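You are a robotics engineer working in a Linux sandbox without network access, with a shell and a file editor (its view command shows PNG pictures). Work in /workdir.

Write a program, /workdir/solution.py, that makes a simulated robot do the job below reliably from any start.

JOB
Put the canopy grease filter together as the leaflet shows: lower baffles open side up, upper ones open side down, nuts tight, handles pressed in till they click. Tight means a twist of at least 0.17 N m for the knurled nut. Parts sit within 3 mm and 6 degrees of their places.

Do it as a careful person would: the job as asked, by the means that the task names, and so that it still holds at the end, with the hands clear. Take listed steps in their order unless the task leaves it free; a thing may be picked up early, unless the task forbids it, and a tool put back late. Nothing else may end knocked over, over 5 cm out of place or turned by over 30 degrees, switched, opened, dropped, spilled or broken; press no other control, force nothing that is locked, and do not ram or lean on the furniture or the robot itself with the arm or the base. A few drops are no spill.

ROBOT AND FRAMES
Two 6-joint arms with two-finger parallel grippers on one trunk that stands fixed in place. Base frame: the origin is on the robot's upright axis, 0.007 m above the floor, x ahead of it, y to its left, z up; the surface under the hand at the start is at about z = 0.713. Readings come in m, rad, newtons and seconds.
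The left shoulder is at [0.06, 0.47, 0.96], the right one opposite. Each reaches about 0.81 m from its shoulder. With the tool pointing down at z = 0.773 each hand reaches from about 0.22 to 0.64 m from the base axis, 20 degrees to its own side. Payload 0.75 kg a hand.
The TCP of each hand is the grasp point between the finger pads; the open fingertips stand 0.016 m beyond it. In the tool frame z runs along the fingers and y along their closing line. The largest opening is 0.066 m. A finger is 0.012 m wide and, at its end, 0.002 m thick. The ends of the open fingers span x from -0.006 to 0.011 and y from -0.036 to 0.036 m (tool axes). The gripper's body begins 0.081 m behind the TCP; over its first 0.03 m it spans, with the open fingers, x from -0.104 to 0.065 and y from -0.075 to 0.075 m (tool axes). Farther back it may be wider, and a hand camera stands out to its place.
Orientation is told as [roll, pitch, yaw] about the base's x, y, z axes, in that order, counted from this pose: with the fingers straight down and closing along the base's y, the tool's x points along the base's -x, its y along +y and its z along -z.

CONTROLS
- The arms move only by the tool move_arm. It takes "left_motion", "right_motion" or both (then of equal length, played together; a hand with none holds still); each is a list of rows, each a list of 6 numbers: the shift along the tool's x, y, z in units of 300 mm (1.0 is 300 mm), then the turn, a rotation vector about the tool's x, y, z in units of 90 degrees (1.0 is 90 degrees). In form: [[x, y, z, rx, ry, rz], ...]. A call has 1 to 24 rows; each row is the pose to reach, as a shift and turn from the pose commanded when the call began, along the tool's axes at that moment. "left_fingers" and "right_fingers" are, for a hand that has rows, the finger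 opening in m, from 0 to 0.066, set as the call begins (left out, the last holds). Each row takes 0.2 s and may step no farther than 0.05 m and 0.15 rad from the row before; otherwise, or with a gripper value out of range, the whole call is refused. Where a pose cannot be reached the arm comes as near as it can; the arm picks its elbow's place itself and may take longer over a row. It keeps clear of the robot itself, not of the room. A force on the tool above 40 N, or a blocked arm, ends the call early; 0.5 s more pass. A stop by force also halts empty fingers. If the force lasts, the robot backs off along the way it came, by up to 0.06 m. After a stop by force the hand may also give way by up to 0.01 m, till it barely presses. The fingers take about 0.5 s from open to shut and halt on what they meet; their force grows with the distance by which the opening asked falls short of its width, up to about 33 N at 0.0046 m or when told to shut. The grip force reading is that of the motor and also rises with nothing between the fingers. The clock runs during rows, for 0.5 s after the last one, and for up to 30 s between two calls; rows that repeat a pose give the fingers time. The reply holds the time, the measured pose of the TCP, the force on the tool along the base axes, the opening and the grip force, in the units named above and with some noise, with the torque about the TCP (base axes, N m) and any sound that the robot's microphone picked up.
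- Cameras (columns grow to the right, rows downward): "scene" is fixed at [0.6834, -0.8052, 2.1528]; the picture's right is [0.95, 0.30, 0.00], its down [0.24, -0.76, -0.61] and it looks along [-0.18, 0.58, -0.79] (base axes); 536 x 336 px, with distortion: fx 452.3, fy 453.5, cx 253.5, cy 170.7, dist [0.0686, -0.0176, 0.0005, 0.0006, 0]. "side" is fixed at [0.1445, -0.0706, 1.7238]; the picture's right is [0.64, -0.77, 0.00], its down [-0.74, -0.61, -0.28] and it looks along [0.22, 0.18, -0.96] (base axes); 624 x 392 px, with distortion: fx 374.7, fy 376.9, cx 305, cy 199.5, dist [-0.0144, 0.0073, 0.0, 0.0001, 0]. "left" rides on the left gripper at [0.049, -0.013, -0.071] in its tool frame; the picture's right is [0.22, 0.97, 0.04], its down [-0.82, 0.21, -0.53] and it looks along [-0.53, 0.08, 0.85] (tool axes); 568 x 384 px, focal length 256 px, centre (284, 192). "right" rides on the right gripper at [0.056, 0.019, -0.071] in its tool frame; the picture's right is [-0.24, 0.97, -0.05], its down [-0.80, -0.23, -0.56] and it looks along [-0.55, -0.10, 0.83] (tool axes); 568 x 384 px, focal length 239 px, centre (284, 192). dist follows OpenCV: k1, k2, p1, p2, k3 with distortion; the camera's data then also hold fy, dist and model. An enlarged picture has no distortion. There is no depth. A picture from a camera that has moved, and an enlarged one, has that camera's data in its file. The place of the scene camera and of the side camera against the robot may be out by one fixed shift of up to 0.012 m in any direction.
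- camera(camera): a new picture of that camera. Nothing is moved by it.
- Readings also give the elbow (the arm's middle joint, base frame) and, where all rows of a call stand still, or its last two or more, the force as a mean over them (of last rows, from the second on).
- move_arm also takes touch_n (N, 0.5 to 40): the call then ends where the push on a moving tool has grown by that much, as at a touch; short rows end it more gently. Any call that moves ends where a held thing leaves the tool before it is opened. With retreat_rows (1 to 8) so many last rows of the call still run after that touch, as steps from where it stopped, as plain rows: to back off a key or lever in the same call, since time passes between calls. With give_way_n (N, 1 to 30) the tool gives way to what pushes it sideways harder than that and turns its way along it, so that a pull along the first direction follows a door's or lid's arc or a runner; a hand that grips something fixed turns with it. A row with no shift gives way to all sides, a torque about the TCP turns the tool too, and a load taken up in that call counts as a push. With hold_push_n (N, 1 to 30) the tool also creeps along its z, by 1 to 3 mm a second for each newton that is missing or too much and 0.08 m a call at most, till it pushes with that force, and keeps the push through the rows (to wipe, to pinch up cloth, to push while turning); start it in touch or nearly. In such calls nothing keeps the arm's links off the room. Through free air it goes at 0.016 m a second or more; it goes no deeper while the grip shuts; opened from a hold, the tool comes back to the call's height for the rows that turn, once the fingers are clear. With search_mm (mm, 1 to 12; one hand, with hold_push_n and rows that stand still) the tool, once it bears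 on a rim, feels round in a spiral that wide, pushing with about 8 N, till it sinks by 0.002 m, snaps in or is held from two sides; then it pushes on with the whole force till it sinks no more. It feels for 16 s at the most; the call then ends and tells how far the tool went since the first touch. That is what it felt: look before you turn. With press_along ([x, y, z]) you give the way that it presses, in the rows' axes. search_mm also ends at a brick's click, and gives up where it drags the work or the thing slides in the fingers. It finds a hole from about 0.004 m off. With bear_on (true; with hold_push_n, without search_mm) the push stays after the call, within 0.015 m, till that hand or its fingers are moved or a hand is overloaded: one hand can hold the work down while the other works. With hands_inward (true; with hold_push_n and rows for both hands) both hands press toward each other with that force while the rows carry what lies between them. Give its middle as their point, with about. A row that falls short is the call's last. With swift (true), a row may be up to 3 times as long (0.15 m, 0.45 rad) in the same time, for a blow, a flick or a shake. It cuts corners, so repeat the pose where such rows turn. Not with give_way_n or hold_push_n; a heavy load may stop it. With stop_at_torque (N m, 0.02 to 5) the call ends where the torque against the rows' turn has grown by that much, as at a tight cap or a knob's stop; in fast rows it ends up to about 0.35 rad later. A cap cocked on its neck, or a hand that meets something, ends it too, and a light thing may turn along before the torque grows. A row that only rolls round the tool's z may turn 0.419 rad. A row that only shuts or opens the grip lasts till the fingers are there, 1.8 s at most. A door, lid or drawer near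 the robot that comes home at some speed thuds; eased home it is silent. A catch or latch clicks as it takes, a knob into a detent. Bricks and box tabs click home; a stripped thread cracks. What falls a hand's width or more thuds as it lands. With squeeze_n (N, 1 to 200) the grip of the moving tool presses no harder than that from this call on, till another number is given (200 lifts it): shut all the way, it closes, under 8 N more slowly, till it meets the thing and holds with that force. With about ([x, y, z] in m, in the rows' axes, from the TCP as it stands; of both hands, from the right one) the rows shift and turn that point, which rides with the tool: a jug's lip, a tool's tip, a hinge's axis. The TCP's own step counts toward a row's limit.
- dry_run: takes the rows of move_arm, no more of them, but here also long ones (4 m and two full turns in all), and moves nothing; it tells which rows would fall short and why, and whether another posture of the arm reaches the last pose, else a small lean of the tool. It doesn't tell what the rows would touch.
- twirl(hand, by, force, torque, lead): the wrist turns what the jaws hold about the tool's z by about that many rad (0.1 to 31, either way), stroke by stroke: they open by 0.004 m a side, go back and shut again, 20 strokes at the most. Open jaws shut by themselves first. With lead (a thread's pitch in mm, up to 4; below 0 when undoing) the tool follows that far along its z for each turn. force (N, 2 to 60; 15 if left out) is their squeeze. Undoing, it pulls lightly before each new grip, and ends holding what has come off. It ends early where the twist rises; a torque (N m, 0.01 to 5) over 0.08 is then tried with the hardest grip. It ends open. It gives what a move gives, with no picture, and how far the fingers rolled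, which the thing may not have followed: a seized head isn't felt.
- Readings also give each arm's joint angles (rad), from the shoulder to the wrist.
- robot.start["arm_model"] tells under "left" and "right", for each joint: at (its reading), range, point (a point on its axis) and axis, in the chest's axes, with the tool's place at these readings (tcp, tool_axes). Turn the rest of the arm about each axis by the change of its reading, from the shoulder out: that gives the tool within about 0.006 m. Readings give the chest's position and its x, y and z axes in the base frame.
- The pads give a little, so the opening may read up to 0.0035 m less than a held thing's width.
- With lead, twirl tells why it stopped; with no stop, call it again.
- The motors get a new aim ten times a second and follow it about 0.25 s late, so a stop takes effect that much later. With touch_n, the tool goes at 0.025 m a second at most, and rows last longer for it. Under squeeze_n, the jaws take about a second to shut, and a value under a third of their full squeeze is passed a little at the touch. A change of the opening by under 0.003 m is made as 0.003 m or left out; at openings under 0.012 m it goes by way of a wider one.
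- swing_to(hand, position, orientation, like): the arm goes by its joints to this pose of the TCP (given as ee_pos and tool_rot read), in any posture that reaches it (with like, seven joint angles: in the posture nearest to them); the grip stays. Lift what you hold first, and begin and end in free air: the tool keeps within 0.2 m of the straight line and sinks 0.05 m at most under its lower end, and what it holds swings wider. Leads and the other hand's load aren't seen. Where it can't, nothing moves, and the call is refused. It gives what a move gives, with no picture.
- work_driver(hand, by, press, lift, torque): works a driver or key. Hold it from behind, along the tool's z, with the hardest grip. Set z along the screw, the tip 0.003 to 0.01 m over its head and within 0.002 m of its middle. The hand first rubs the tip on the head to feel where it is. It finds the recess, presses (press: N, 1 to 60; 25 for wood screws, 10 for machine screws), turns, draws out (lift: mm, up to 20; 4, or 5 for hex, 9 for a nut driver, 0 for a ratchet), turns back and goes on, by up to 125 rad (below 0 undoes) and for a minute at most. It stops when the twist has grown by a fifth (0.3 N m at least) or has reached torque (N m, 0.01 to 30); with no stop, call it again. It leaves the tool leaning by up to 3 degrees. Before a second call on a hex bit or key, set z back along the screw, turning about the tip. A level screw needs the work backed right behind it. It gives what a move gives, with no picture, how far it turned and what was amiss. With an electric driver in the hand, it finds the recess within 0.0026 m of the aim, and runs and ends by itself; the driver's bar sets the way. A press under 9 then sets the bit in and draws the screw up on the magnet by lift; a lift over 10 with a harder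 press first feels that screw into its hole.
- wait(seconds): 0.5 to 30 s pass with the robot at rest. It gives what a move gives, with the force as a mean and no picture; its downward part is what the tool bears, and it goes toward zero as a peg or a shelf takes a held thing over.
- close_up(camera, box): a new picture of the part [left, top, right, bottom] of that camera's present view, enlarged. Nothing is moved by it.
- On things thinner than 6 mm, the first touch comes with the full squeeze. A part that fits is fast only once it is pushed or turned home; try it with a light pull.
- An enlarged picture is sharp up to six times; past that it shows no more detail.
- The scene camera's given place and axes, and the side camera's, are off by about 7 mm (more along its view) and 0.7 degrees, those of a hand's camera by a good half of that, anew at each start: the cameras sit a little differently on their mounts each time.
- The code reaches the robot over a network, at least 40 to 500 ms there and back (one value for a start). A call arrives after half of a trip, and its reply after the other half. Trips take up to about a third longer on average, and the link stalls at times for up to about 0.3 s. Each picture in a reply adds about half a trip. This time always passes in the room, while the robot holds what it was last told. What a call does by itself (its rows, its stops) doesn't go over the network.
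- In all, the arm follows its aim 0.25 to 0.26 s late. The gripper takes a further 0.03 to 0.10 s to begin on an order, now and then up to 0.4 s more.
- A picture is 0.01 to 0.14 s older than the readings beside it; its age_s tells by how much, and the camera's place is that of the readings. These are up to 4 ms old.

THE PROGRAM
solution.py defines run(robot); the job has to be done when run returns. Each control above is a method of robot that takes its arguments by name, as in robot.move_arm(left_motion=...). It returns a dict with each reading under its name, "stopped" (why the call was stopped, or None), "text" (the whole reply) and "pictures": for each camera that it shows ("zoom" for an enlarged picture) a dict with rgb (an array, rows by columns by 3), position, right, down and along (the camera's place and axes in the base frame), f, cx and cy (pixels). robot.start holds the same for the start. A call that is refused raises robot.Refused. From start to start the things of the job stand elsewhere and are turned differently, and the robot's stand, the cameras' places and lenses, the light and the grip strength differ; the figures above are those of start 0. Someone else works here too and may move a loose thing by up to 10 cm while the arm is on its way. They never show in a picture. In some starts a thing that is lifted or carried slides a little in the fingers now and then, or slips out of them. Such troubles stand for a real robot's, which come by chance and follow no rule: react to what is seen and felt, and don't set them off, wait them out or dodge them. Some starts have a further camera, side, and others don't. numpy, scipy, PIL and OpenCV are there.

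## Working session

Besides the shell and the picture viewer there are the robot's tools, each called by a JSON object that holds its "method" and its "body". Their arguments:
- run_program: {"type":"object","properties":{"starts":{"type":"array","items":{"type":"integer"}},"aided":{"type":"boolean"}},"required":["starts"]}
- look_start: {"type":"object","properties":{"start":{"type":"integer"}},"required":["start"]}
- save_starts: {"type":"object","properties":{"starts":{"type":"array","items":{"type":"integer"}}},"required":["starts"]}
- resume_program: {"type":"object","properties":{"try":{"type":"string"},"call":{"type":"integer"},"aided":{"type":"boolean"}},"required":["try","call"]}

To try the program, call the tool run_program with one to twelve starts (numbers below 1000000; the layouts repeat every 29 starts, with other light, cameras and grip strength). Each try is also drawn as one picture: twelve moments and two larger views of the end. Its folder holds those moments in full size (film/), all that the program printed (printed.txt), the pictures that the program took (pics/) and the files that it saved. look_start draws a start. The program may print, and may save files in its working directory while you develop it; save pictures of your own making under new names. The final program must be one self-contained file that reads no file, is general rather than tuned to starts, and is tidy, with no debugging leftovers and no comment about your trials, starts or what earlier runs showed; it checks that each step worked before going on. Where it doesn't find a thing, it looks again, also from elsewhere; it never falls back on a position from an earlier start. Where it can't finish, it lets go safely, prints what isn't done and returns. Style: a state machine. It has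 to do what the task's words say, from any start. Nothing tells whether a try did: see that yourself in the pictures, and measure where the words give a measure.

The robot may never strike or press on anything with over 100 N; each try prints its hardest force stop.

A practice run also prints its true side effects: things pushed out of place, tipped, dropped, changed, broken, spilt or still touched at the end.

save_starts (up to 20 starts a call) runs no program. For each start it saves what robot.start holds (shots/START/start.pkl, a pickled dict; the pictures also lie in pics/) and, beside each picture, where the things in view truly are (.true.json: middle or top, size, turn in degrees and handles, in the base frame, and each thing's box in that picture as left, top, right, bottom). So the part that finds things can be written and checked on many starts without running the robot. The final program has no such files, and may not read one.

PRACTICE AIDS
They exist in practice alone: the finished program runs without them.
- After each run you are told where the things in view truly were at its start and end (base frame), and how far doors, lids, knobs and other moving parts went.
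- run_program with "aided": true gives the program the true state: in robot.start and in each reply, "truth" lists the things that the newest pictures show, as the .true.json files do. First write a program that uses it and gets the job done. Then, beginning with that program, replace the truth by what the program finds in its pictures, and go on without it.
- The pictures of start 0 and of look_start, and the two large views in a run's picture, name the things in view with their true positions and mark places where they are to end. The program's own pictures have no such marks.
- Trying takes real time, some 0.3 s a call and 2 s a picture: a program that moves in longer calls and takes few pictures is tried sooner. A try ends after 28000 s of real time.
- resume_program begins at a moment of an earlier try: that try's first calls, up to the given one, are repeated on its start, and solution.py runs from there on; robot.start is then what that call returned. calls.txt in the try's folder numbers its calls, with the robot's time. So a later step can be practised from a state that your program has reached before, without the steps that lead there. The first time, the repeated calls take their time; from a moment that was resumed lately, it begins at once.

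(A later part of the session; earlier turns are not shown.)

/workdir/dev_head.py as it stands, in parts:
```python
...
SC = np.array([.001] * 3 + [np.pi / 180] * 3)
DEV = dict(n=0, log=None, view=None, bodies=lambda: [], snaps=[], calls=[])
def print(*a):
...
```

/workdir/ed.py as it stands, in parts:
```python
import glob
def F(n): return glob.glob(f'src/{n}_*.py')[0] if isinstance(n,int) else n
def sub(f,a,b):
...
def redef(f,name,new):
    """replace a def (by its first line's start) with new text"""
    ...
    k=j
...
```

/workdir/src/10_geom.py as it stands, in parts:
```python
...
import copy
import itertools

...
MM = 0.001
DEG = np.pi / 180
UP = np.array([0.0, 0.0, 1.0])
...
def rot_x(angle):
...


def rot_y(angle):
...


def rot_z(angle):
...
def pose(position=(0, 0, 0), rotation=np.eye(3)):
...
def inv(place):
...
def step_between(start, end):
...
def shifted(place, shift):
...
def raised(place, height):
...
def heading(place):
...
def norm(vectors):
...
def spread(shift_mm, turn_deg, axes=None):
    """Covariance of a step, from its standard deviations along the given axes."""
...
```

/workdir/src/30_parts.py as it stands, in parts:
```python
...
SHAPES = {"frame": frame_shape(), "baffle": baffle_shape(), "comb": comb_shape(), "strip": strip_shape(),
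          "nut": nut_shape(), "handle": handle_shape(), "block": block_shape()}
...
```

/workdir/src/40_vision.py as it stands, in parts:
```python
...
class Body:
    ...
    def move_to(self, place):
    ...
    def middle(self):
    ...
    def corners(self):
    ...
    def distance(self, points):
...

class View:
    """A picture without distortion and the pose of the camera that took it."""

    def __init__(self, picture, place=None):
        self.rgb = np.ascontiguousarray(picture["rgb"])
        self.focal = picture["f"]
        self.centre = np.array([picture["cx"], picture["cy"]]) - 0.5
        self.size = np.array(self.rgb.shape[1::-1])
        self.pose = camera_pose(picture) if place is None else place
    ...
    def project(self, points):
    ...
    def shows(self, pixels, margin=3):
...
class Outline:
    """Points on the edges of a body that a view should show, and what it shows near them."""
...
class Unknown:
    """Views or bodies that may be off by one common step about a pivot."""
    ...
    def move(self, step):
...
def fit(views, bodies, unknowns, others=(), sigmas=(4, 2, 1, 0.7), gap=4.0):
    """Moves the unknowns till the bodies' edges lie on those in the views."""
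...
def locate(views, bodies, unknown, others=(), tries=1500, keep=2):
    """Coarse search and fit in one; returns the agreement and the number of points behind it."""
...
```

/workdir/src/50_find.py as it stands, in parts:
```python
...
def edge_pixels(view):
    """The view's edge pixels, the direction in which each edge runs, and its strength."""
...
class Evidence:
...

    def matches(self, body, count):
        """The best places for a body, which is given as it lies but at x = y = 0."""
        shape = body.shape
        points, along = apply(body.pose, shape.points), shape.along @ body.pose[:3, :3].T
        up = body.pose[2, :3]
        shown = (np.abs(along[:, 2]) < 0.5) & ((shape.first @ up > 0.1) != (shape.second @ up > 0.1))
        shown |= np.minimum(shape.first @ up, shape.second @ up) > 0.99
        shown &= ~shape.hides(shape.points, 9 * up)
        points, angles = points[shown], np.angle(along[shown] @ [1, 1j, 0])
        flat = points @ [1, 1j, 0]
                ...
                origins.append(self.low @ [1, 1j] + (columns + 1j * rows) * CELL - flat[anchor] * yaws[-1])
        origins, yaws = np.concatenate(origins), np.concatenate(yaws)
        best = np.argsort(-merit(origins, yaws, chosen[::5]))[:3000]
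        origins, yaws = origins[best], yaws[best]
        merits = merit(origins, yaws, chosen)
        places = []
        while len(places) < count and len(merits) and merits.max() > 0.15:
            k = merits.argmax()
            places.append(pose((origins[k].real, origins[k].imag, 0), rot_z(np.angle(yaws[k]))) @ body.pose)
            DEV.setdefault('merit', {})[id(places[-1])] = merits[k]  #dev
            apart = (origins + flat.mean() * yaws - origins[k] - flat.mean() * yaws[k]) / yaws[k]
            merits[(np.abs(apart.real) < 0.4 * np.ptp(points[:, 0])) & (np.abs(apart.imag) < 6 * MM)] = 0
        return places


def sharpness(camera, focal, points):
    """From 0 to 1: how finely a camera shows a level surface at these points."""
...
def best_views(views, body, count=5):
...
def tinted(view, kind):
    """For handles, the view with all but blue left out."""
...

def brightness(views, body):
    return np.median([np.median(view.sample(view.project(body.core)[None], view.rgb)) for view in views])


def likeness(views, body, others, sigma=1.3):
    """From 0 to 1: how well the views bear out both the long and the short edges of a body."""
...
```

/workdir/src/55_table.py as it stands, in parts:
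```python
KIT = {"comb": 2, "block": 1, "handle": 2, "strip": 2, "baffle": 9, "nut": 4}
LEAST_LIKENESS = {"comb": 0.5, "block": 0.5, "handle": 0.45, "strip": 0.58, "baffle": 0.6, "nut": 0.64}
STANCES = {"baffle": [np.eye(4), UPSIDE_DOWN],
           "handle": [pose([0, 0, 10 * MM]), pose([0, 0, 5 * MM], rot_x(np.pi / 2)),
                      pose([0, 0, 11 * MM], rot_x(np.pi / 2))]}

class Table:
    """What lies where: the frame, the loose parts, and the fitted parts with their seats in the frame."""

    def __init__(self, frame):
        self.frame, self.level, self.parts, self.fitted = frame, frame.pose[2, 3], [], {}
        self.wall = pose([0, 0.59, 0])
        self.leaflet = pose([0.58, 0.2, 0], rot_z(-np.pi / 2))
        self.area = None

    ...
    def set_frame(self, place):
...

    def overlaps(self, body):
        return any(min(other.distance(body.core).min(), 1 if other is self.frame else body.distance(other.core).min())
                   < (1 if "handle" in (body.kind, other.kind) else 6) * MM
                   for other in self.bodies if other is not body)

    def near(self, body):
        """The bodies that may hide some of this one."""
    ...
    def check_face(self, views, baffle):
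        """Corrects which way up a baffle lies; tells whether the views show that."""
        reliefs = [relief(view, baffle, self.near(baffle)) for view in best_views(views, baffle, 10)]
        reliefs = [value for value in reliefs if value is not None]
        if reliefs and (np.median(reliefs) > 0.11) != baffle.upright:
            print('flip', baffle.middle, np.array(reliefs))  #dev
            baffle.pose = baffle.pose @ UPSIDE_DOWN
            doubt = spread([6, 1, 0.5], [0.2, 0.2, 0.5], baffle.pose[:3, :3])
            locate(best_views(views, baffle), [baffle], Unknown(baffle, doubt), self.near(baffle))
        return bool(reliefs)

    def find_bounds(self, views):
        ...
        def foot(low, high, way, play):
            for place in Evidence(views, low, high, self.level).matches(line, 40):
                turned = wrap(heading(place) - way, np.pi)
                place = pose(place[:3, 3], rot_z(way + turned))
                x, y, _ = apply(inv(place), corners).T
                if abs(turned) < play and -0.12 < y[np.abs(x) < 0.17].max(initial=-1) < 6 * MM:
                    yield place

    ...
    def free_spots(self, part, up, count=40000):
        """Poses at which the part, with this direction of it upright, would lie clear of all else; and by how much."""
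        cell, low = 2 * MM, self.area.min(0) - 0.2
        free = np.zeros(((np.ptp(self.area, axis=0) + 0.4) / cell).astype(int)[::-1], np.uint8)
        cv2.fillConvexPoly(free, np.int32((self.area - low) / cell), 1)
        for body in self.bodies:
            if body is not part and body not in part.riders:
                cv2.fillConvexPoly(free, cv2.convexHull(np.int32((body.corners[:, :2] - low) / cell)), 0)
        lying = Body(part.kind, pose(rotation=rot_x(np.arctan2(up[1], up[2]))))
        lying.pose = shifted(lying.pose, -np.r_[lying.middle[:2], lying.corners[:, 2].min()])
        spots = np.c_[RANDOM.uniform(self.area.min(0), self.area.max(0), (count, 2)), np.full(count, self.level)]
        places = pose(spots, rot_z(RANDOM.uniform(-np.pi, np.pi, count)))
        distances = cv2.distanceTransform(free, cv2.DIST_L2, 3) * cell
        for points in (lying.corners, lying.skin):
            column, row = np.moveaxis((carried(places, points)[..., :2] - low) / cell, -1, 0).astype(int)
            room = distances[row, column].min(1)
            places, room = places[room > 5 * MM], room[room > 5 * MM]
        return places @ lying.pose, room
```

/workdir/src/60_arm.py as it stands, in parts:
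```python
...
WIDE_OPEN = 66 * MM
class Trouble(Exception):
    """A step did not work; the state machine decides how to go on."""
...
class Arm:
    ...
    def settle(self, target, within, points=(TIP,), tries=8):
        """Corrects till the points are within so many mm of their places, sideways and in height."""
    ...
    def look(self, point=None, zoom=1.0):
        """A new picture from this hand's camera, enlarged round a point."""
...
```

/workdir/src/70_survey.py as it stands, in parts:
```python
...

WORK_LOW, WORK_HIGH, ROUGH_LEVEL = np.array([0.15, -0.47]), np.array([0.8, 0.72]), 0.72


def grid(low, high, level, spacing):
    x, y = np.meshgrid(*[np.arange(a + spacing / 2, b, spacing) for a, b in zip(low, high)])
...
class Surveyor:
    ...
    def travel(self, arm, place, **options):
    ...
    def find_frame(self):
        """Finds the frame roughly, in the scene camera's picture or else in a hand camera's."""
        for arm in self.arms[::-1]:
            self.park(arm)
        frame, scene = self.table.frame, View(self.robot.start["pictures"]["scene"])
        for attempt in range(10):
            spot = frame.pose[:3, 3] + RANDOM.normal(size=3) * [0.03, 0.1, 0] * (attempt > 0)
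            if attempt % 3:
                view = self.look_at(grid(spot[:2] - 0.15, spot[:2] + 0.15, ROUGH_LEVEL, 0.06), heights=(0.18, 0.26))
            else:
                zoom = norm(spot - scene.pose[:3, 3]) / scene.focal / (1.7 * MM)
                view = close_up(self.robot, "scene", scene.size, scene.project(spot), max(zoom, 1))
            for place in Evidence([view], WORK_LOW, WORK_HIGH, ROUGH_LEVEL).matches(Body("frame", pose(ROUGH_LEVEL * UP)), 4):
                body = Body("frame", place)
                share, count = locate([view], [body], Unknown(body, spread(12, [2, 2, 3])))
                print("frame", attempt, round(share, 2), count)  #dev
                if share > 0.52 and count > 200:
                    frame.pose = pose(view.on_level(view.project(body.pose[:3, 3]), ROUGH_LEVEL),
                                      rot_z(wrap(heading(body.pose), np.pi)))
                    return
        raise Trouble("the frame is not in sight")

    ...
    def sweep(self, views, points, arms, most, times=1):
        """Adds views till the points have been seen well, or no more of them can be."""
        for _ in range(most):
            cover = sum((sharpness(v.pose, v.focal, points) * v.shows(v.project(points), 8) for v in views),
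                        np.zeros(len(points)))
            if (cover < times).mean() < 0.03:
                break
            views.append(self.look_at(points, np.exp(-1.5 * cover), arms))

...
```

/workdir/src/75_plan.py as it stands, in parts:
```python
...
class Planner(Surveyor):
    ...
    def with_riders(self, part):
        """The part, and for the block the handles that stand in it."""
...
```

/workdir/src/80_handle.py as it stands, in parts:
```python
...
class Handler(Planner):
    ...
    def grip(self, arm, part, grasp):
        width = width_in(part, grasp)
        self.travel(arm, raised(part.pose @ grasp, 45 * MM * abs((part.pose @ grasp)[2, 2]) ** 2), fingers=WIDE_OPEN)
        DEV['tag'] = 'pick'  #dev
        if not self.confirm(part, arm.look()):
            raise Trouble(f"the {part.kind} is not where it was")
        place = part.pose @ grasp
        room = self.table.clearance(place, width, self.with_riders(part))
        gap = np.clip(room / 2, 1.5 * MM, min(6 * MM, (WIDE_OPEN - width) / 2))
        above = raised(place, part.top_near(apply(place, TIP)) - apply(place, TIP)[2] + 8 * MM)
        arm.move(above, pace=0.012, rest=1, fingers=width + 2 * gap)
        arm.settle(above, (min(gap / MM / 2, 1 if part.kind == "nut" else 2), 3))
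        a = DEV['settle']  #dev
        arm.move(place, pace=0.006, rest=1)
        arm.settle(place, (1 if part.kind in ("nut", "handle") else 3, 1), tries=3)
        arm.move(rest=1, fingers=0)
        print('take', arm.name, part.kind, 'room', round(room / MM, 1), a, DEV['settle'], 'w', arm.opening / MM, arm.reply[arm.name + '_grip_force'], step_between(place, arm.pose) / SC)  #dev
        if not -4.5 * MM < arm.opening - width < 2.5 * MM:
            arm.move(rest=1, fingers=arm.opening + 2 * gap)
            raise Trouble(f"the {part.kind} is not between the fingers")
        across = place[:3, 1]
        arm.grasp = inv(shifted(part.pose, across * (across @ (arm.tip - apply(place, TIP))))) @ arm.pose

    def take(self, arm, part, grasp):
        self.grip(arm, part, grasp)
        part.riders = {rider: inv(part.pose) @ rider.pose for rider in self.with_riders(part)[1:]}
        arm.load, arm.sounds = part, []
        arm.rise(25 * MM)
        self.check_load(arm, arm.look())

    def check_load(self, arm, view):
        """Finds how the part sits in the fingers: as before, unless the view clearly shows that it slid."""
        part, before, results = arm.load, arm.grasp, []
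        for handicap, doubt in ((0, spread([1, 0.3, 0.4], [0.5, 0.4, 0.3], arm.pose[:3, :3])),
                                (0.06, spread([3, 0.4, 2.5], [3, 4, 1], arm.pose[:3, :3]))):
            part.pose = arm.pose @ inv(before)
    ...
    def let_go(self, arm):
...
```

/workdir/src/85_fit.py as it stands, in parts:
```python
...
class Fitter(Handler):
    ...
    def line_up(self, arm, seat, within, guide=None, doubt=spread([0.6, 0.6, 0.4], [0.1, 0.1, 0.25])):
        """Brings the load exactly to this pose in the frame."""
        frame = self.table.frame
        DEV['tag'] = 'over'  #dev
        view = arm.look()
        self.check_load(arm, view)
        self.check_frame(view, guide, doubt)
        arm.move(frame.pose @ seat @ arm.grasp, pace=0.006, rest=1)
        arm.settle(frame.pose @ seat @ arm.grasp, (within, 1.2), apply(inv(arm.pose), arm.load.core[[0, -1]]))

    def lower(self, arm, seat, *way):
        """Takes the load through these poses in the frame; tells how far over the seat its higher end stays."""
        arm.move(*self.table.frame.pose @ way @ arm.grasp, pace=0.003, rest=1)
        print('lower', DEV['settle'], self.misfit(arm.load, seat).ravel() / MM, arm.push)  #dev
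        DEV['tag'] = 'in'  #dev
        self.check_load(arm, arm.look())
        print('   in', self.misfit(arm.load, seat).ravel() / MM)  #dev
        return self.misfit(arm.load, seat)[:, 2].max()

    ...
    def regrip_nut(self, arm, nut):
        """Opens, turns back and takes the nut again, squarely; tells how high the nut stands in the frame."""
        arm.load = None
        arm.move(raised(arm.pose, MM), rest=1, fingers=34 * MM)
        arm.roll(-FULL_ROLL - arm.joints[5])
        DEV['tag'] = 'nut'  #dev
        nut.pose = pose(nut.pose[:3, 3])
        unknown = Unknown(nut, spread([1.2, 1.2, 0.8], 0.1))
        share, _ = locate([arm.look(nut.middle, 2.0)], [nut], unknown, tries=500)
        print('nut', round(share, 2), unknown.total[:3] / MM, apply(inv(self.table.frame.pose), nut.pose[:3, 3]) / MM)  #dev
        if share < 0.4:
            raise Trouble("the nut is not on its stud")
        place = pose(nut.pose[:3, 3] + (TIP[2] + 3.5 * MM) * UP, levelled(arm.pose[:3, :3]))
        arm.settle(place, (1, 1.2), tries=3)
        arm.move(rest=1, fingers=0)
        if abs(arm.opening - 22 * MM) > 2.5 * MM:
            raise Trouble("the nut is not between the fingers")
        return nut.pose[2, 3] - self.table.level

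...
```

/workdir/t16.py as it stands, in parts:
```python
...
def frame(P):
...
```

View /workdir/start0/pics/000_scene.png

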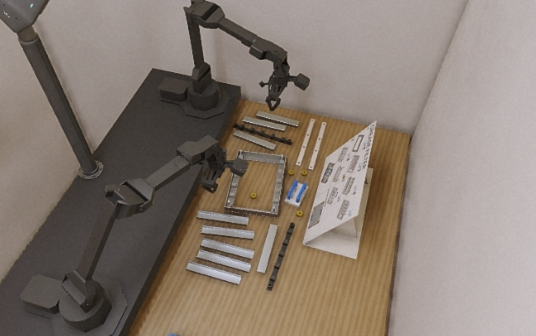

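```bash
cd /workdir && cat xv.py xck.py sv.py lg.sh t14.py xbase.py; ls runs | tr '\n' ' '; du -sh runs; df -h . | tail -1; nproc
```

```text
import glob,sys
for f in ['dev_head.py']+sorted(glob.glob('src/*.py')): exec(compile(open(f).read(),f,'exec'))
import json
from showlog import tile
def rundir(r): return sorted(glob.glob(f'runs/{r}*' if '_' not in str(r) else f'runs/{r}'))[-1]
import functools
@functools.lru_cache(4)
def record(r):
    R=pickle.load(open(rundir(r)+'/rec.pkl','rb'));fs=sorted(glob.glob(rundir(r)+'/pics/*_zoom.png'),key=lambda f:int(f.split('/')[-1].split('_')[0]))
    ns=[c[0] for c in R['calls'] if c[1]=='close_up'];R['files']=dict(zip(ns,fs if not R.get('resumed') else fs[-len(ns):]));return R
def loadview(r,s):
    f=record(r)['files'][s['n']][:-4];p=json.load(open(f+'.json'));p['rgb']=cv2.imread(f+'.png')[...,::-1];v=View(p,s['pose']);v.n=s['n'];v.cam=s['cam']
    v.free=cv2.resize(np.unpackbits(s['free'],1)[:,:v.size[0]//4],tuple(v.size),interpolation=cv2.INTER_NEAREST);return v
def draw(view,bodies,text='',s=1,labels=None):
    im=cv2.resize(view.rgb,None,fx=s,fy=s,interpolation=cv2.INTER_CUBIC)
    fr=cv2.resize(view.free,None,fx=s,fy=s,interpolation=cv2.INTER_NEAREST)
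    im[(fr==0)]=np.minimum(im[fr==0].astype(int)+[0,0,40],255)
    for k,b in enumerate(bodies):
        o=Outline(view,b,bodies,3.0)
        for p,g in zip(o.pixels,o.support()):
            x,y=((p+.5)*s).astype(int);im[y:y+1,x:x+1]=(0,255,0) if g>.5 else (255,0,0)
        if labels and len(o): cv2.putText(im,labels[k],tuple((o.pixels.mean(0)*s).astype(int).tolist()),0,0.4,(0,0,255),1)
    cv2.putText(im,text,(3,15),0,0.5,(255,0,255),1);return im
from xv import *
class Proxy: pass
exec(open('e0.py').read().split('def begin')[0])
def brief(J):
    T=J.table
    print('level',T.level,'frame',T.frame.pose[:3,3],heading(T.frame.pose)/DEG)
    for b in T.parts: print(b.kind,b.middle/MM,round(heading(b.pose)/DEG),b.upright,'reach',[round(norm((b.middle-a.shoulder)[:2]),3) for a in J.arms])
    for a in SIDES:
        for b in SIDES:
            p=apply(T.frame.pose,np.array([a*85,b*125,49])*MM);print('stud',p/MM,[round(norm((p-x.shoulder)[:2]),3) for x in J.arms])
if __name__=='__main__':
    J,s=restore(sys.argv[1]);brief(J)
from xv import *
# sv.py cols scale run:n,n,.. run:a-b[:tag] ... [x]
ims=[]
for a in sys.argv[3:]:
  if a=='x': continue
  r,ns,*tag=a.split(':');r=r.replace('/','_start')
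  for s in record(r)['snaps']:
    if any((int(n.split('-')[0])<=s['n']<=int(n.split('-')[-1])) for n in ns.split(',')) and (not tag or s['tag'] in tag[0].split(',')): ims.append(draw(loadview(r,s),[Body(*b) for b in s['bodies']] if 'x' not in sys.argv else [],f"{r[4:]} {s['n']} {s['tag']}"))
tile(ims[:24],'tmp/a.png',int(sys.argv[1]),float(sys.argv[2]))
# lg.sh run from to
awk -v a=$2 -v b=$3 '$1+0>=a && $1+0<=b' runs/$1/log.txt | cut -c1-${4:-150}
from xv import *
def survey(r):
    R=record(r);d=R['data'];vs=[];arms={}
    for n in('left','right'):
        sn=[x for x in R['snaps'] if x['cam']==n and x['tag']=='survey'][0];p=json.load(open(R['files'][sn['n']][:-3]+'json'));p['rgb']=np.zeros((384,568,3),np.uint8)
        class Rb: start=dict(R['calls'][sn['n']-2][3],pictures={n:p})
        arms[n]=Arm(Rb,n)
    for a,(o,m) in zip(arms.values(),d['arms']): 
        a.offsets=o;a.mount=m;sn=[x for x in R['snaps'] if x['cam']==a.name and x['tag']=='survey'][-1]
        a.told_mount=inv(a.forward(a.inverse(sn['pose']@inv(m))-o))@loadview(r,dict(sn,pose=None)).pose
    for sn in R['snaps']:
        if sn['cam']=='fixed' or sn['pose'][2,3]<0 or sn['tag'] not in (None,'survey'): continue
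        v=loadview(r,dict(sn,pose=None));a=arms[sn['cam']];v.pose=a.forward(a.inverse(v.pose@inv(a.told_mount))+a.offsets)@a.mount;v.arm=a;vs.append(v)
    return vs,Body('frame',d['frame'])
def ortho(vs,z,lo=(.15,-.42),hi=(.85,.72),res=.002):
    X,Y=np.meshgrid(np.arange(hi[0],lo[0],-res),np.arange(hi[1],lo[1],-res),indexing='ij');G=np.dstack([X,Y,X*0+z]);acc=0;W=1e-9
    for v in vs:
        p=v.project(G);s=v.pose[:3,3]-G;w=(v.shows(p)*(s[...,2]/norm(s))**24)[...,None];acc=acc+w*v.sample(p,v.rgb);W=W+w
    return np.uint8(acc/W),lambda P:np.int32(np.round(np.stack([hi[1]-P[...,1],hi[0]-P[...,0]],-1)/res))
ST={'up':('baffle',np.eye(4)),'dn':('baffle',pose([0,0,.0138],rot_x(np.pi))),'comb':('comb',np.eye(4)),'strip':('strip',np.eye(4)),'nut':('nut',np.eye(4)),'block':('block',np.eye(4)),'hup':('handle',pose([0,0,.009])),'hly':('handle',pose([0,0,.006],rot_x(np.pi/2)))}
if __name__=='__main__':
  for s in map(int,sys.argv[1:]):
    vs,fr=survey(s);z=fr.pose[2,3];t=time.time();E=Evidence(vs,(.15,-.45),(.85,.75),z);print('ev',time.time()-t)
    for n,(k,P) in ST.items():
        t=time.time();pl=E.matches(Body(k,raised(P,z)),12 if k=='baffle' else 6);t1=time.time()-t;out=[]
        for p in pl:
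            b=Body(k,p);w=best_views(vs,b)
            if not w: continue
            fit(w,[b],[Unknown(b,spread([3,3,.5],[.1,.1,2]))],[fr],(2,1.2),7.);out.append('%d,%d:%.2f/%.2f'%(*(b.pose[:2,3]*1e3),DEV['merit'][id(p)],agreement(w,[b],[fr],1.3)[0]))
        print(n,'%.2f %.2f'%(t1,time.time()-t),*out)
    tile([ortho(vs,z+.01,res=.001)[0]],'tmp/a.png')
import numpy as np, pickle, time
from scipy.spatial.transform import Rotation as Rot
R0=np.diag([-1.,1,-1])
def rpy(r,p,y): return Rot.from_euler('xyz',[r,p,y]).as_matrix()@R0
class Arm:
    def __init__(s,robot,name):
        s.robot=robot;s.n=name;s.read(robot.start);s.cp=s.p.copy();s.cR=s.R.copy();s.log=[]
    def read(s,r):
        s.r=r;s.p=np.array(r[s.n+'_ee_pos']);s.R=rpy(*r[s.n+'_tool_rot']);s.q=np.array(r[s.n+'_joint angles']);s.w=r[s.n+'_grip_width'];s.F=np.array(r[s.n+'_ft_force'])
    def go(s,p=None,R=None,hold=1,step=0.04,fingers=None,n=None,quiet=False,**kw):
        p=s.cp if p is None else np.array(p,float);R=s.cR if R is None else R
        d=s.cR.T@(p-s.cp);w=Rot.from_matrix(s.cR.T@R).as_rotvec()
        n=n or int(max(1,np.ceil(max(np.linalg.norm(d)/step,np.linalg.norm(w)/0.14))))
        if n+hold>24:
            s.go((p+s.cp)/2,s.cR@Rot.from_rotvec(w/2).as_matrix(),0,step,fingers,quiet=True,**kw);return s.go(p,R,hold,step,fingers,**kw)
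        rows=[[*(d*k/n/0.3),*(w*k/n/(np.pi/2))] for k in range(1,n+1)]
        rows=[[float(x) for x in r] for r in rows];rows+=[rows[-1]]*hold
        a={s.n+'_motion':rows}
        if fingers is not None:a[s.n+'_fingers']=fingers
        t=time.time();r=s.robot.move_arm(**a,**kw);s.read(r);s.cp=p;s.cR=R
        if not quiet: s.show(time.time()-t)
        return r
    def show(s,dt=0):
        r=s.r
        print(s.n,'t',r['t'],'cmd',s.cp.round(4),'err mm',((s.p-s.cp)*1e3).round(1),'deg',np.degrees(Rot.from_matrix(s.R@s.cR.T).as_rotvec()).round(2),'F',s.F,'w',s.w,r[s.n+'_grip_force'],r['stopped'],list(r['pictures']),'%.1f'%dt)
def proj(c,P):
    P=np.asarray(P,float)-c['position']
    x=P@c['right'];y=P@c['down'];z=P@c['along']
    x=x/z;y=y/z
    if 'dist' in c:
        k1,k2,p1,p2,k3=c['dist'];r2=x*x+y*y
        g=1+k1*r2+k2*r2*r2+k3*r2**3
        x,y=x*g+2*p1*x*y+p2*(r2+2*x*x),y*g+p1*(r2+2*y*y)+2*p2*x*y
    return np.stack([c['cx']+c['f']*x,c['cy']+c.get('fy',c['f'])*y],-1)
def lean(arm,p,yaw,tilt):
    az=np.arctan2(p[1]-(0.47 if arm=='left' else -0.47),p[0]-0.06)
    return Rot.from_rotvec(-tilt*np.array([-np.sin(az),np.cos(az),0])).as_matrix()@rpy(0,0,yaw)
LOG=[]
def shot(robot,A,tag,box=(0,0,568,384),cam=None):
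    r=robot.close_up(camera=cam or A.n,box=[int(b) for b in box]);c=r['pictures']['zoom']
    LOG.append(dict(tag=tag,cam=cam or A.n,pic=c,q=A.q,p=A.p,R=A.R,w=A.w,cp=A.cp,cR=A.cR,F=A.F));return c
def zoom(robot,A,tag,c,P,k,cam=None):
    u,v=proj(c,P);H,W=c['rgb'].shape[:2];w=W/k/2;h=H/k/2
    u=np.clip(u,w,W-w);v=np.clip(v,h,H-h)
    return shot(robot,A,tag,[u-w,v-h,u+w,v+h],cam)
011_start0 011_start1 011_start2 011_start3 011_start4 011_start5 011_start6 011_start7 011_start8 011_start9 012_start10 012_start11 012_start12 012_start13 012_start14 012_start15 012_start16 012_start17 012_start18 012_start19 013_start29 013_start30 013_start31 013_start33 013_start34 013_start35 013_start37 013_start38 013_start39 013_start40 013_start44 013_start46 014_start0 014_start10 014_start3 014_start5 015_start0 015_start10 015_start13 015_start3 015_start5 015_start7 016_start10 017_start10 018_start10 020_start10 021_start10 022_start10 023_start10 965M	runs
/dev/vda        252G  2.6G   79G   4% /
2
```

```bash
cd /workdir && grep -h -B3 "left the tool" runs/01[45]_*/log.txt | cut -c1-170 | head -60; grep -c . runs/015_start10/log.txt; tail -5 runs/015_start10/calls.txt | cut -c1-150; cat runs/015_start10/printed.txt | tail -3
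```

```text
63 == fetch lower baffles 0.13 left [0.39 0.01] [0.  0.  3.8] [-0.17  0.   -0.98]
66 confirm baffle 0.84 [ 1.89 -1.25  0.33 -0.26 -0.02 -0.14]
74 take left baffle room 12.5 (3, array([1.6 , 2.64])) (2, array([0.81, 0.98])) w 29.2 33.3 [-0.4   0.93 -0.98  0.13  0.02 -0.03]
75   < move_arm stopped in row 4 (left hand): the held thing left the tool; the commanded pose is now the measured one []
--
    ~~~~~~~~^^^^^^^^^^^^^^^^^^^^^^^^^^^^^^^^^^^^^^^^^^^^
  File "solution.py", line 1072, in move
    raise Trouble(f"the {self.name} arm was stopped: {self.reply['stopped']}")
<run_path>.Trouble: the left arm was stopped: stopped in row 4 (left hand): the held thing left the tool; the commanded pose is now the measured one
--
259 take right comb room 15.8 (1, array([0.45, 1.1 ])) (0, array([1.46, 0.81])) w 17.0 33.2 [ 1.18 -1.23 -0.68 -0.13  0.13  0.08]
261 load [0.82 0.74] 337 [0.07 0.12 0.11 0.41 0.09 0.05]
261 spot 400 4.09 [ 0.33 -0.09]
262   < move_arm stopped in row 5 (right hand): the held thing left the tool; the commanded pose is now the measured one []
262 !! TROUBLE the right arm was stopped: stopped in row 5 (right hand): the held thing left the tool; the commanded pose is now the measured one
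--
184 confirm baffle 0.78 [ 0.94 -0.9   0.57 -0.12 -0.17  0.35]
188 take left baffle room 15.8 (1, array([0.39, 2.72])) (0, array([1.64, 0.57])) w 29.3 32.6 [ 0.87 -2.5   0.77 -0.56 -0.27  0.04]
190 load [0.8  0.71] 629 [ 1.51  0.04 -0.04 -0.21 -0.41 -0.05]
191   < move_arm stopped in row 17 (left hand): the held thing left the tool; the commanded pose is now the measured one []
191 !! TROUBLE the left arm was stopped: stopped in row 17 (left hand): the held thing left the tool; the commanded pose is now the measured one
--
506 == fetch clamp strips 2.3 left [0.35 0.38] [0. 0. 1.] [ 0.  0. -1.]
508 confirm strip 0.93 [ 0.14 -0.17  0.18  0.02 -0.02 -0.1 ]
512 take left strip room 15.8 (1, array([0.43, 0.66])) (0, array([0.7 , 0.01])) w 17.2 30.9 [-0.01 -0.23 -0.32  0.01 -0.08 -0.31]
513   < move_arm stopped in row 4 (left hand): the held thing left the tool; the commanded pose is now the measured one []
513 !! TROUBLE the left arm was stopped: stopped in row 4 (left hand): the held thing left the tool; the commanded pose is now the measured one
256
548 872.1 s move_arm
549 874.2 s move_arm
550 874.4 s close_up
551 876.7 s move_arm
552 877.9 s move_arm
262 the right arm was stopped: stopped in row 5 (right hand): the held thing left the tool; the commanded pose is now the measured one
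336 the comb does not go in
calls 552 real 941 cpu 25
```

```bash
cd /workdir && cp -r src old/src_023 && cat t21.py && timeout 500 python t21.py 2>&1 | tail -30 | cut -c1-220
```

```text
from t14 import *
def views(r): return [loadview(r,s) for s in record(r)['snaps'] if s['cam']!='fixed' and s['pose'][2,3]>0 and s['tag'] in (None,'survey')]
def hollow(vs,b):
    top=np.stack(np.meshgrid(np.arange(-11.,12),np.arange(-80.,81,8),[13.8 if b.pose[2,2]>0 else 0],indexing='ij'),-1)[:,:,0][...,[1,0,2]]*MM
    out=[]
    for v in vs:
        P=apply(b.pose,top);p=v.project(P);ok=v.shows(p).all(0)
        eye=apply(inv(b.pose),v.pose[:3,3]);sl=abs(eye[1]/eye[2])
        if ok.sum()>=5 and .4<sl<1.7:
            prof=v.sample(p[:,ok]).mean(2);prof=np.median(prof-prof.mean(0),1);out.append(np.ptp(prof))
    return out
if __name__=='__main__':
  U,D=[],[]
  for d in sorted(glob.glob('runs/013_*')):
    r=d.split('/')[1];R=record(r)
    if not R['data'] or 'bodies' not in R['data']: continue
    vs=survey(r)[0]
    for b in [Body(*b) for b in R['data']['bodies'] if b[0]=='baffle']:
        h=hollow(best_views(vs,b,8),b);(U if b.pose[2,2]>0 else D).append((round(float(np.min(h)),2) if h else -1,len(h)))
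  print(sorted(U));print(sorted(D))
[(-1, 0), (-1, 0), (-1, 0), (0.11, 3), (0.13, 1), (0.13, 4), (0.14, 3), (0.15, 3), (0.16, 3), (0.16, 4), (0.17, 1), (0.17, 2), (0.17, 5), (0.18, 2), (0.18, 3), (0.18, 4), (0.18, 5), (0.19, 4), (0.19, 6), (0.2, 1), (0.2, 
[(-1, 0), (-1, 0), (-1, 0), (-1, 0), (-1, 0), (-1, 0), (-1, 0), (-1, 0), (-1, 0), (-1, 0), (-1, 0), (0.01, 1), (0.01, 1), (0.01, 1), (0.01, 1), (0.01, 2), (0.01, 2), (0.01, 2), (0.01, 4), (0.01, 4), (0.01, 4), (0.01, 4),
```

```bash
cd /workdir && sed -i 's/print(sorted(U));print(sorted(D))/print([u for u in sorted(U) if u[0]>0][:8]);print(sorted(D)[-10:])/' t21.py && timeout 500 python t21.py 2>&1 | tail -3 | cut -c1-220
```

```text
[(0.11, 3), (0.13, 1), (0.13, 4), (0.14, 3), (0.15, 3), (0.16, 3), (0.16, 4), (0.17, 1)]
[(0.03, 6), (0.04, 1), (0.04, 1), (0.04, 2), (0.04, 4), (0.06, 1), (0.08, 3), (0.12, 5), (0.19, 2), (0.29, 3)]
```

```bash
cd /workdir && cat > /tmp/p1.py <<'EOF'
from ed import *
# ---- find
sub(50,'''    def matches(self, body, count):
        """The best places for a body, which is given as it lies but at x = y = 0."""''','''    def matches(self, body, count):
        """The best merits and places for a body, which is given as it lies but at x = y = 0."""''')
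sub(50,'''            places.append(pose((origins[k].real, origins[k].imag, 0), rot_z(np.angle(yaws[k]))) @ body.pose)
            DEV.setdefault('merit', {})[id(places[-1])] = merits[k]  #dev
''','''            places.append((merits[k], pose((origins[k].real, origins[k].imag, 0), rot_z(np.angle(yaws[k]))) @ body.pose))
''')
redef(50,'brightness','''
def coverage(views, points):
    """For each point, by how many sharp views it is shown."""
    return sum((sharpness(view.pose, view.focal, points) * view.shows(view.project(points), 8) for view in views),
               np.zeros(len(points)))


def unexplained(view, bodies):
    """The view without the edges that these bodies account for."""
    pixels, run, strength = edge_pixels(view)
    known = np.zeros((*view.free.shape, 2), np.float32)
    for outline in (Outline(view, body, gap=3.0) for body in bodies):
        column, row = np.round(outline.pixels).astype(int).T
        known[row, column] = ((outline.run @ [[1], [1j]]) ** 2).view(float)
    known = cv2.blur(known, (5, 5))[pixels[:, 1], pixels[:, 0]] @ [25, 25j]
    new = (known.conj() * (run @ [1, 1j]) ** 2).real < 0.9
    result = copy.copy(view)
    result.edges = pixels[new], run[new], strength[new]
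    return result
''')
sub(40,'''class View:''','''def resting(kind, roll, pitch=0.0, height=0.0):
    """The pose of a part that lies so over the origin, with its lowest corner at this height."""
    body = Body(kind, pose(rotation=rot_y(pitch) @ rot_x(roll)))
    return shifted(body.pose, -np.r_[body.middle[:2], body.corners[:, 2].min() - height])


class View:''')
# ---- table
sub(55,'''class Table:''','''def fallen_stances(kind):
    """The ways in which a part may lie on other things."""
    length = 2 * SHAPES[kind].high[0] / MM
    return [resting(kind, roll * DEG, np.arctan2(rise, length), low * MM)
            for roll in (0, 30, -30, 60, -60, 90, -90, 150, -150, 180) for low in range(0, 50, 7)
            for rise in (0, 7, 14, 22, 30, 40, 52, 66) if low + rise / 2 < 50]


class Table:''')
redef(55,'overlaps','''
    def overlaps(self, body, least=6 * MM):
        return any(min(other.distance(body.core).min(), 1 if other is self.frame else body.distance(other.core).min())
                   < (MM if "handle" in (body.kind, other.kind) else least)
                   for other in self.bodies if other is not body)

    def lies_flat(self, part):
        return abs(part.corners[:, 2].min() - self.level) < 2 * MM and np.abs(part.pose[2, :3]).max() > 0.9995
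''')
redef(55,'find','''
    def try_out(self, views, body, loosely):
        """Fits a body that may lie there to the best views of it; tells how like it they look."""
        best, axes = best_views(views, body), body.pose[:3, :3]
        if not best:
            return 0
        doubt = spread(3, [10, 5, 5], axes) if loosely else spread([3, 3, 0.6], [0.2, 0.2, 2])
        fit([tinted(view, body.kind) for view in best], [body], [Unknown(body, doubt, body.middle)], self.near(body), (3, 2, 1.2), 6.0)
        return likeness(best, body, self.near(body))

    def lying(self, kind, evidence, views):
        """Parts of a kind that may lie as they were laid out, and how like them the views look."""
        bodies = [Body(kind, place) for stance in STANCES.get(kind, [np.eye(4)])
                  for _, place in evidence.matches(Body(kind, raised(stance, self.level)), 3 * self.missing(kind) + 8)]
        return [(self.try_out(views, body, kind == "handle"), body, 6 * MM) for body in bodies if not self.overlaps(body)]

    def fallen(self, kind, evidence, views):
        """The same for parts that may lie anyhow."""
        matches = [match for stance in fallen_stances(kind) for match in evidence.matches(Body(kind, raised(stance, self.level)), 2)]
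        bodies = []
        for _, place in sorted(matches, key=lambda match: -match[0]):
            body = Body(kind, place)
            if len(bodies) < 24 and sum(norm(body.middle - other.middle) < 10 * MM for other in bodies) < 8:
                bodies.append(body)
        return [(self.try_out(views, body, True) - 0.03, body, MM) for body in bodies]

    def find(self, views, low, high, anyhow=False):
        """Adds the parts still missing that the views show between these corners."""
        @functools.cache
        def evidence(tint):
            shown = [tinted(view, tint) for view in views]
            return Evidence([unexplained(view, self.bodies) for view in shown] if anyhow and not tint else shown, low, high, self.level)

        for kind in filter(self.missing, KIT):
            edges = evidence(kind if kind == "handle" else None)
            found = self.lying(kind, edges, views) + (self.fallen(kind, edges, views) if anyhow else [])
            out, missing = [], self.missing(kind)  #dev
            for share, body, least in sorted(found, key=lambda item: -item[0]):
                if not self.overlaps(body, least): out.append('%.2f' % share)  #dev
                if share > LEAST_LIKENESS[kind] and self.missing(kind) and not self.overlaps(body, least):
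                    self.parts.append(body)
                    if anyhow: print('found', kind, (body.middle - self.level * UP) / MM, round(heading(body.pose) / DEG), body.pose[2, :3])  #dev
            print(kind, *out[:missing], '|', *out[missing:missing + 1])  #dev

    def confirm(self, part, views):
        """Refines where a part lies; tells whether it is there at all."""
        before, others = part.pose, self.near(part)
        doubt = spread([2.5, 2.5, 0.6], [0.3, 0.3, 1.5]) if self.lies_flat(part) else spread([2, 2, 1], [2, 1, 2], part.pose[:3, :3])
        locate([tinted(view, part.kind) for view in views], [part], Unknown(part, doubt, part.middle), others, 500)
        share = likeness(views, part, others)
        if len(views) == 1 or share < .6: print('confirm', part.kind, round(share, 2), step_between(before, part.pose) / SC)  #dev
        if share < 0.45:
            part.pose = before
        return share >= 0.45

    def follow_frame(self, views):
        """Finds the frame anew, if the views show it."""
        best = best_views(views, self.frame, 4)
        if not best or coverage(best, self.frame.skin).mean() < 0.7:
            return
        results, places = [], [self.frame.pose]
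        for place in places:
            self.set_frame(place)
            share, _ = locate(best, self.assembly, Unknown(self.assembly, spread([6, 6, 0.5], [0.1, 0.1, 3])), self.parts)
            results.append((share, self.frame.pose))
            if share < 0.45 and len(places) == 1:
                matches = Evidence(views, WORK_LOW, WORK_HIGH, self.level).matches(Body("frame", pose(self.level * UP)), 4)
                places += [place for _, place in matches]
        share, place = max(results, key=lambda result: result[0])
        print('follow', round(share, 2), step_between(places[0], place) / SC)  #dev
        self.set_frame(place if share > 0.4 else places[0])

    def update(self, views, low, high):
        """Drops the parts that the views no longer show at their places, and seeks all that are missing."""
        self.follow_frame(views)
        for part in list(self.parts):
            if coverage(views, part.core).min() > 0.6 and not self.confirm(part, best_views(views, part)):
                self.parts.remove(part)
        self.find(views, low, high, anyhow=True)
''')
sub(55,'np.median(reliefs) > 0.11','np.quantile(reliefs, 0.25) > 0.09')
sub(55,'for place in Evidence(views, low, high, self.level).matches(line, 40):','for _, place in Evidence(views, low, high, self.level).matches(line, 40):')
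sub(55,'''        lying = Body(part.kind, pose(rotation=rot_x(np.arctan2(up[1], up[2]))))
        lying.pose = shifted(lying.pose, -np.r_[lying.middle[:2], lying.corners[:, 2].min()])
''','''        lying = Body(part.kind, resting(part.kind, np.arctan2(up[1], up[2])))
''')
sub(55,'KIT = {','WORK_LOW, WORK_HIGH, ROUGH_LEVEL = np.array([0.15, -0.47]), np.array([0.8, 0.72]), 0.72\nKIT = {')
sub(70,'WORK_LOW, WORK_HIGH, ROUGH_LEVEL = np.array([0.15, -0.47]), np.array([0.8, 0.72]), 0.72\n\n\n','')
sub(70,'for place in Evidence([view]','for _, place in Evidence([view]')
sub(70,'''            cover = sum((sharpness(v.pose, v.focal, points) * v.shows(v.project(points), 8) for v in views),
                        np.zeros(len(points)))
''','''            cover = coverage(views, points)
''')
sub(10,'import itertools','import functools\nimport itertools')
# ---- handle
redef(80,'confirm','''
    def hover(self, arm, place):
        """Looks at what the fingers would take at this pose, from just over it."""
        self.travel(arm, raised(place, 45 * MM * place[2, 2] ** 2), fingers=WIDE_OPEN)
        DEV['tag'] = 'pick'  #dev
        return arm.look()
''')
sub(80,'''        self.travel(arm, raised(part.pose @ grasp, 45 * MM * abs((part.pose @ grasp)[2, 2]) ** 2), fingers=WIDE_OPEN)
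        DEV['tag'] = 'pick'  #dev
        if not self.confirm(part, arm.look()):
            raise Trouble(f"the {part.kind} is not where it was")
''','')
redef(80,'take','''
    def take(self, arm, part, grasp):
        if not self.table.confirm(part, [self.hover(arm, part.pose @ grasp)]):
            raise Trouble(f"the {part.kind} is not where it was")
        self.grip(arm, part, grasp)
        part.riders = {rider: inv(part.pose) @ rider.pose for rider in self.with_riders(part)[1:]}
        arm.load, arm.sounds = part, []

    def lift(self, arm):
        arm.rise(25 * MM)
        self.check_load(arm, arm.look())
''')
redef(80,'check_load','''
    def find_load(self, arm, view):
        """Finds how the part sits in the fingers: as before, unless the view clearly shows that it slid."""
        part, before, results = arm.load, arm.grasp, []
        for handicap, shift, twist, enough in ((0, [1, 0.3, 0.4], [0.5, 0.4, 0.3], 0.85), (0.06, [3, 0.4, 2.5], [3, 4, 1], 0.55),
                                               (0.12, [10, 0.6, 4], [5, 12, 2], 0)):
            part.pose = arm.pose @ inv(before)
            doubt = spread(shift, np.multiply(twist, 0.3 if part.kind == "nut" else 1), arm.pose[:3, :3])
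            share, _ = locate([tinted(view, part.kind)], [part], Unknown(part, doubt, arm.tip), part.riders, 300 * shift[0] + 200)
            results.append((share - handicap, part.pose))
            if share > enough:
                break
        share, place = max(results, key=lambda result: result[0])
        part.move_to(place if share > 0.35 else arm.pose @ inv(before))
        arm.grasp = inv(part.pose) @ arm.pose
        print('load', np.array([r[0] for r in results]), _, step_between(np.eye(4), before @ inv(arm.grasp)) / SC)  #dev
        return share > 0.35

    def check_load(self, arm, view):
        if not self.find_load(arm, view):
            raise Trouble(f"the {arm.load.kind} does not show in the fingers")
''')
sub(80,'''        self.check_load(arm, arm.look())
        arm.settle(raised(spot''','''        self.find_load(arm, arm.look())
        arm.settle(raised(spot''')
open(F(80),'a').write('''
    def unload(self, arm):
        """Lowers the load onto whatever is under it and lets go."""
        drops = np.arange(0, 0.3, 2 * MM)
        points = arm.load.skin - drops[:, None, None] * UP
        room = np.minimum(self.table.distance(points, [arm.load, *arm.load.riders]), points[..., 2] - self.table.level)
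        arm.load = None
        arm.move(raised(arm.pose, -drops[(room.min(1) < 2 * MM).argmax()]), pace=0.006, rest=1)
        self.let_go(arm)
''')
sub(80,'''        arm.load = None
        arm.move(rest=2, fingers=arm.opening + 10 * MM)''','''        arm.load = None
        arm.move(rest=2, fingers=max(arm.opening + 10 * MM, 20 * MM))''')
EOF
python /tmp/p1.py 2>&1 | tail -3; cp /tmp/p1.py tmp/p1.py; python tmp/p1.py 2>&1 | tail -3; PYTHONPATH=. python /tmp/p1.py; python --version
```

```text
    f=F(f);s=open(f).read(); assert s.count(a)==1,(f,s.count(a),a); open(f,'w').write(s.replace(a,b))
                                    ^^^^^^^^^^^^^
AssertionError: ('src/50_find.py', 0, '    def matches(self, body, count):\n        """The best places for a body, which is given as it lies but at x = y = 0."""')
Python 3.13.15Traceback (most recent call last):
  File "/tmp/p1.py", line 3, in <module>
    sub(50,'''    def matches(self, body, count):
    ~~~^^^^^^^^^^^^^^^^^^^^^^^^^^^^^^^^^^^^^^^^^^
            """The best places for a body, which is given as it lies but at x = y = 0."""''','''    def matches(self, body, count):
            ^^^^^^^^^^^^^^^^^^^^^^^^^^^^^^^^^^^^^^^^^^^^^^^^^^^^^^^^^^^^^^^^^^^^^^^^^^^^^^^^^^^^^^^^^^^^^^^^^^^^^^^^^^^^^^^^^^^^^^^
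            """The best merits and places for a body, which is given as it lies but at x = y = 0."""''')
            ^^^^^^^^^^^^^^^^^^^^^^^^^^^^^^^^^^^^^^^^^^^^^^^^^^^^^^^^^^^^^^^^^^^^^^^^^^^^^^^^^^^^^^^^^^^^
  File "/workdir/ed.py", line 4, in sub
    f=F(f);s=open(f).read(); assert s.count(a)==1,(f,s.count(a),a); open(f,'w').write(s.replace(a,b))
                                    ^^^^^^^^^^^^^
AssertionError: ('src/50_find.py', 0, '    def matches(self, body, count):\n        """The best places for a body, which is given as it lies but at x = y = 0."""')
```

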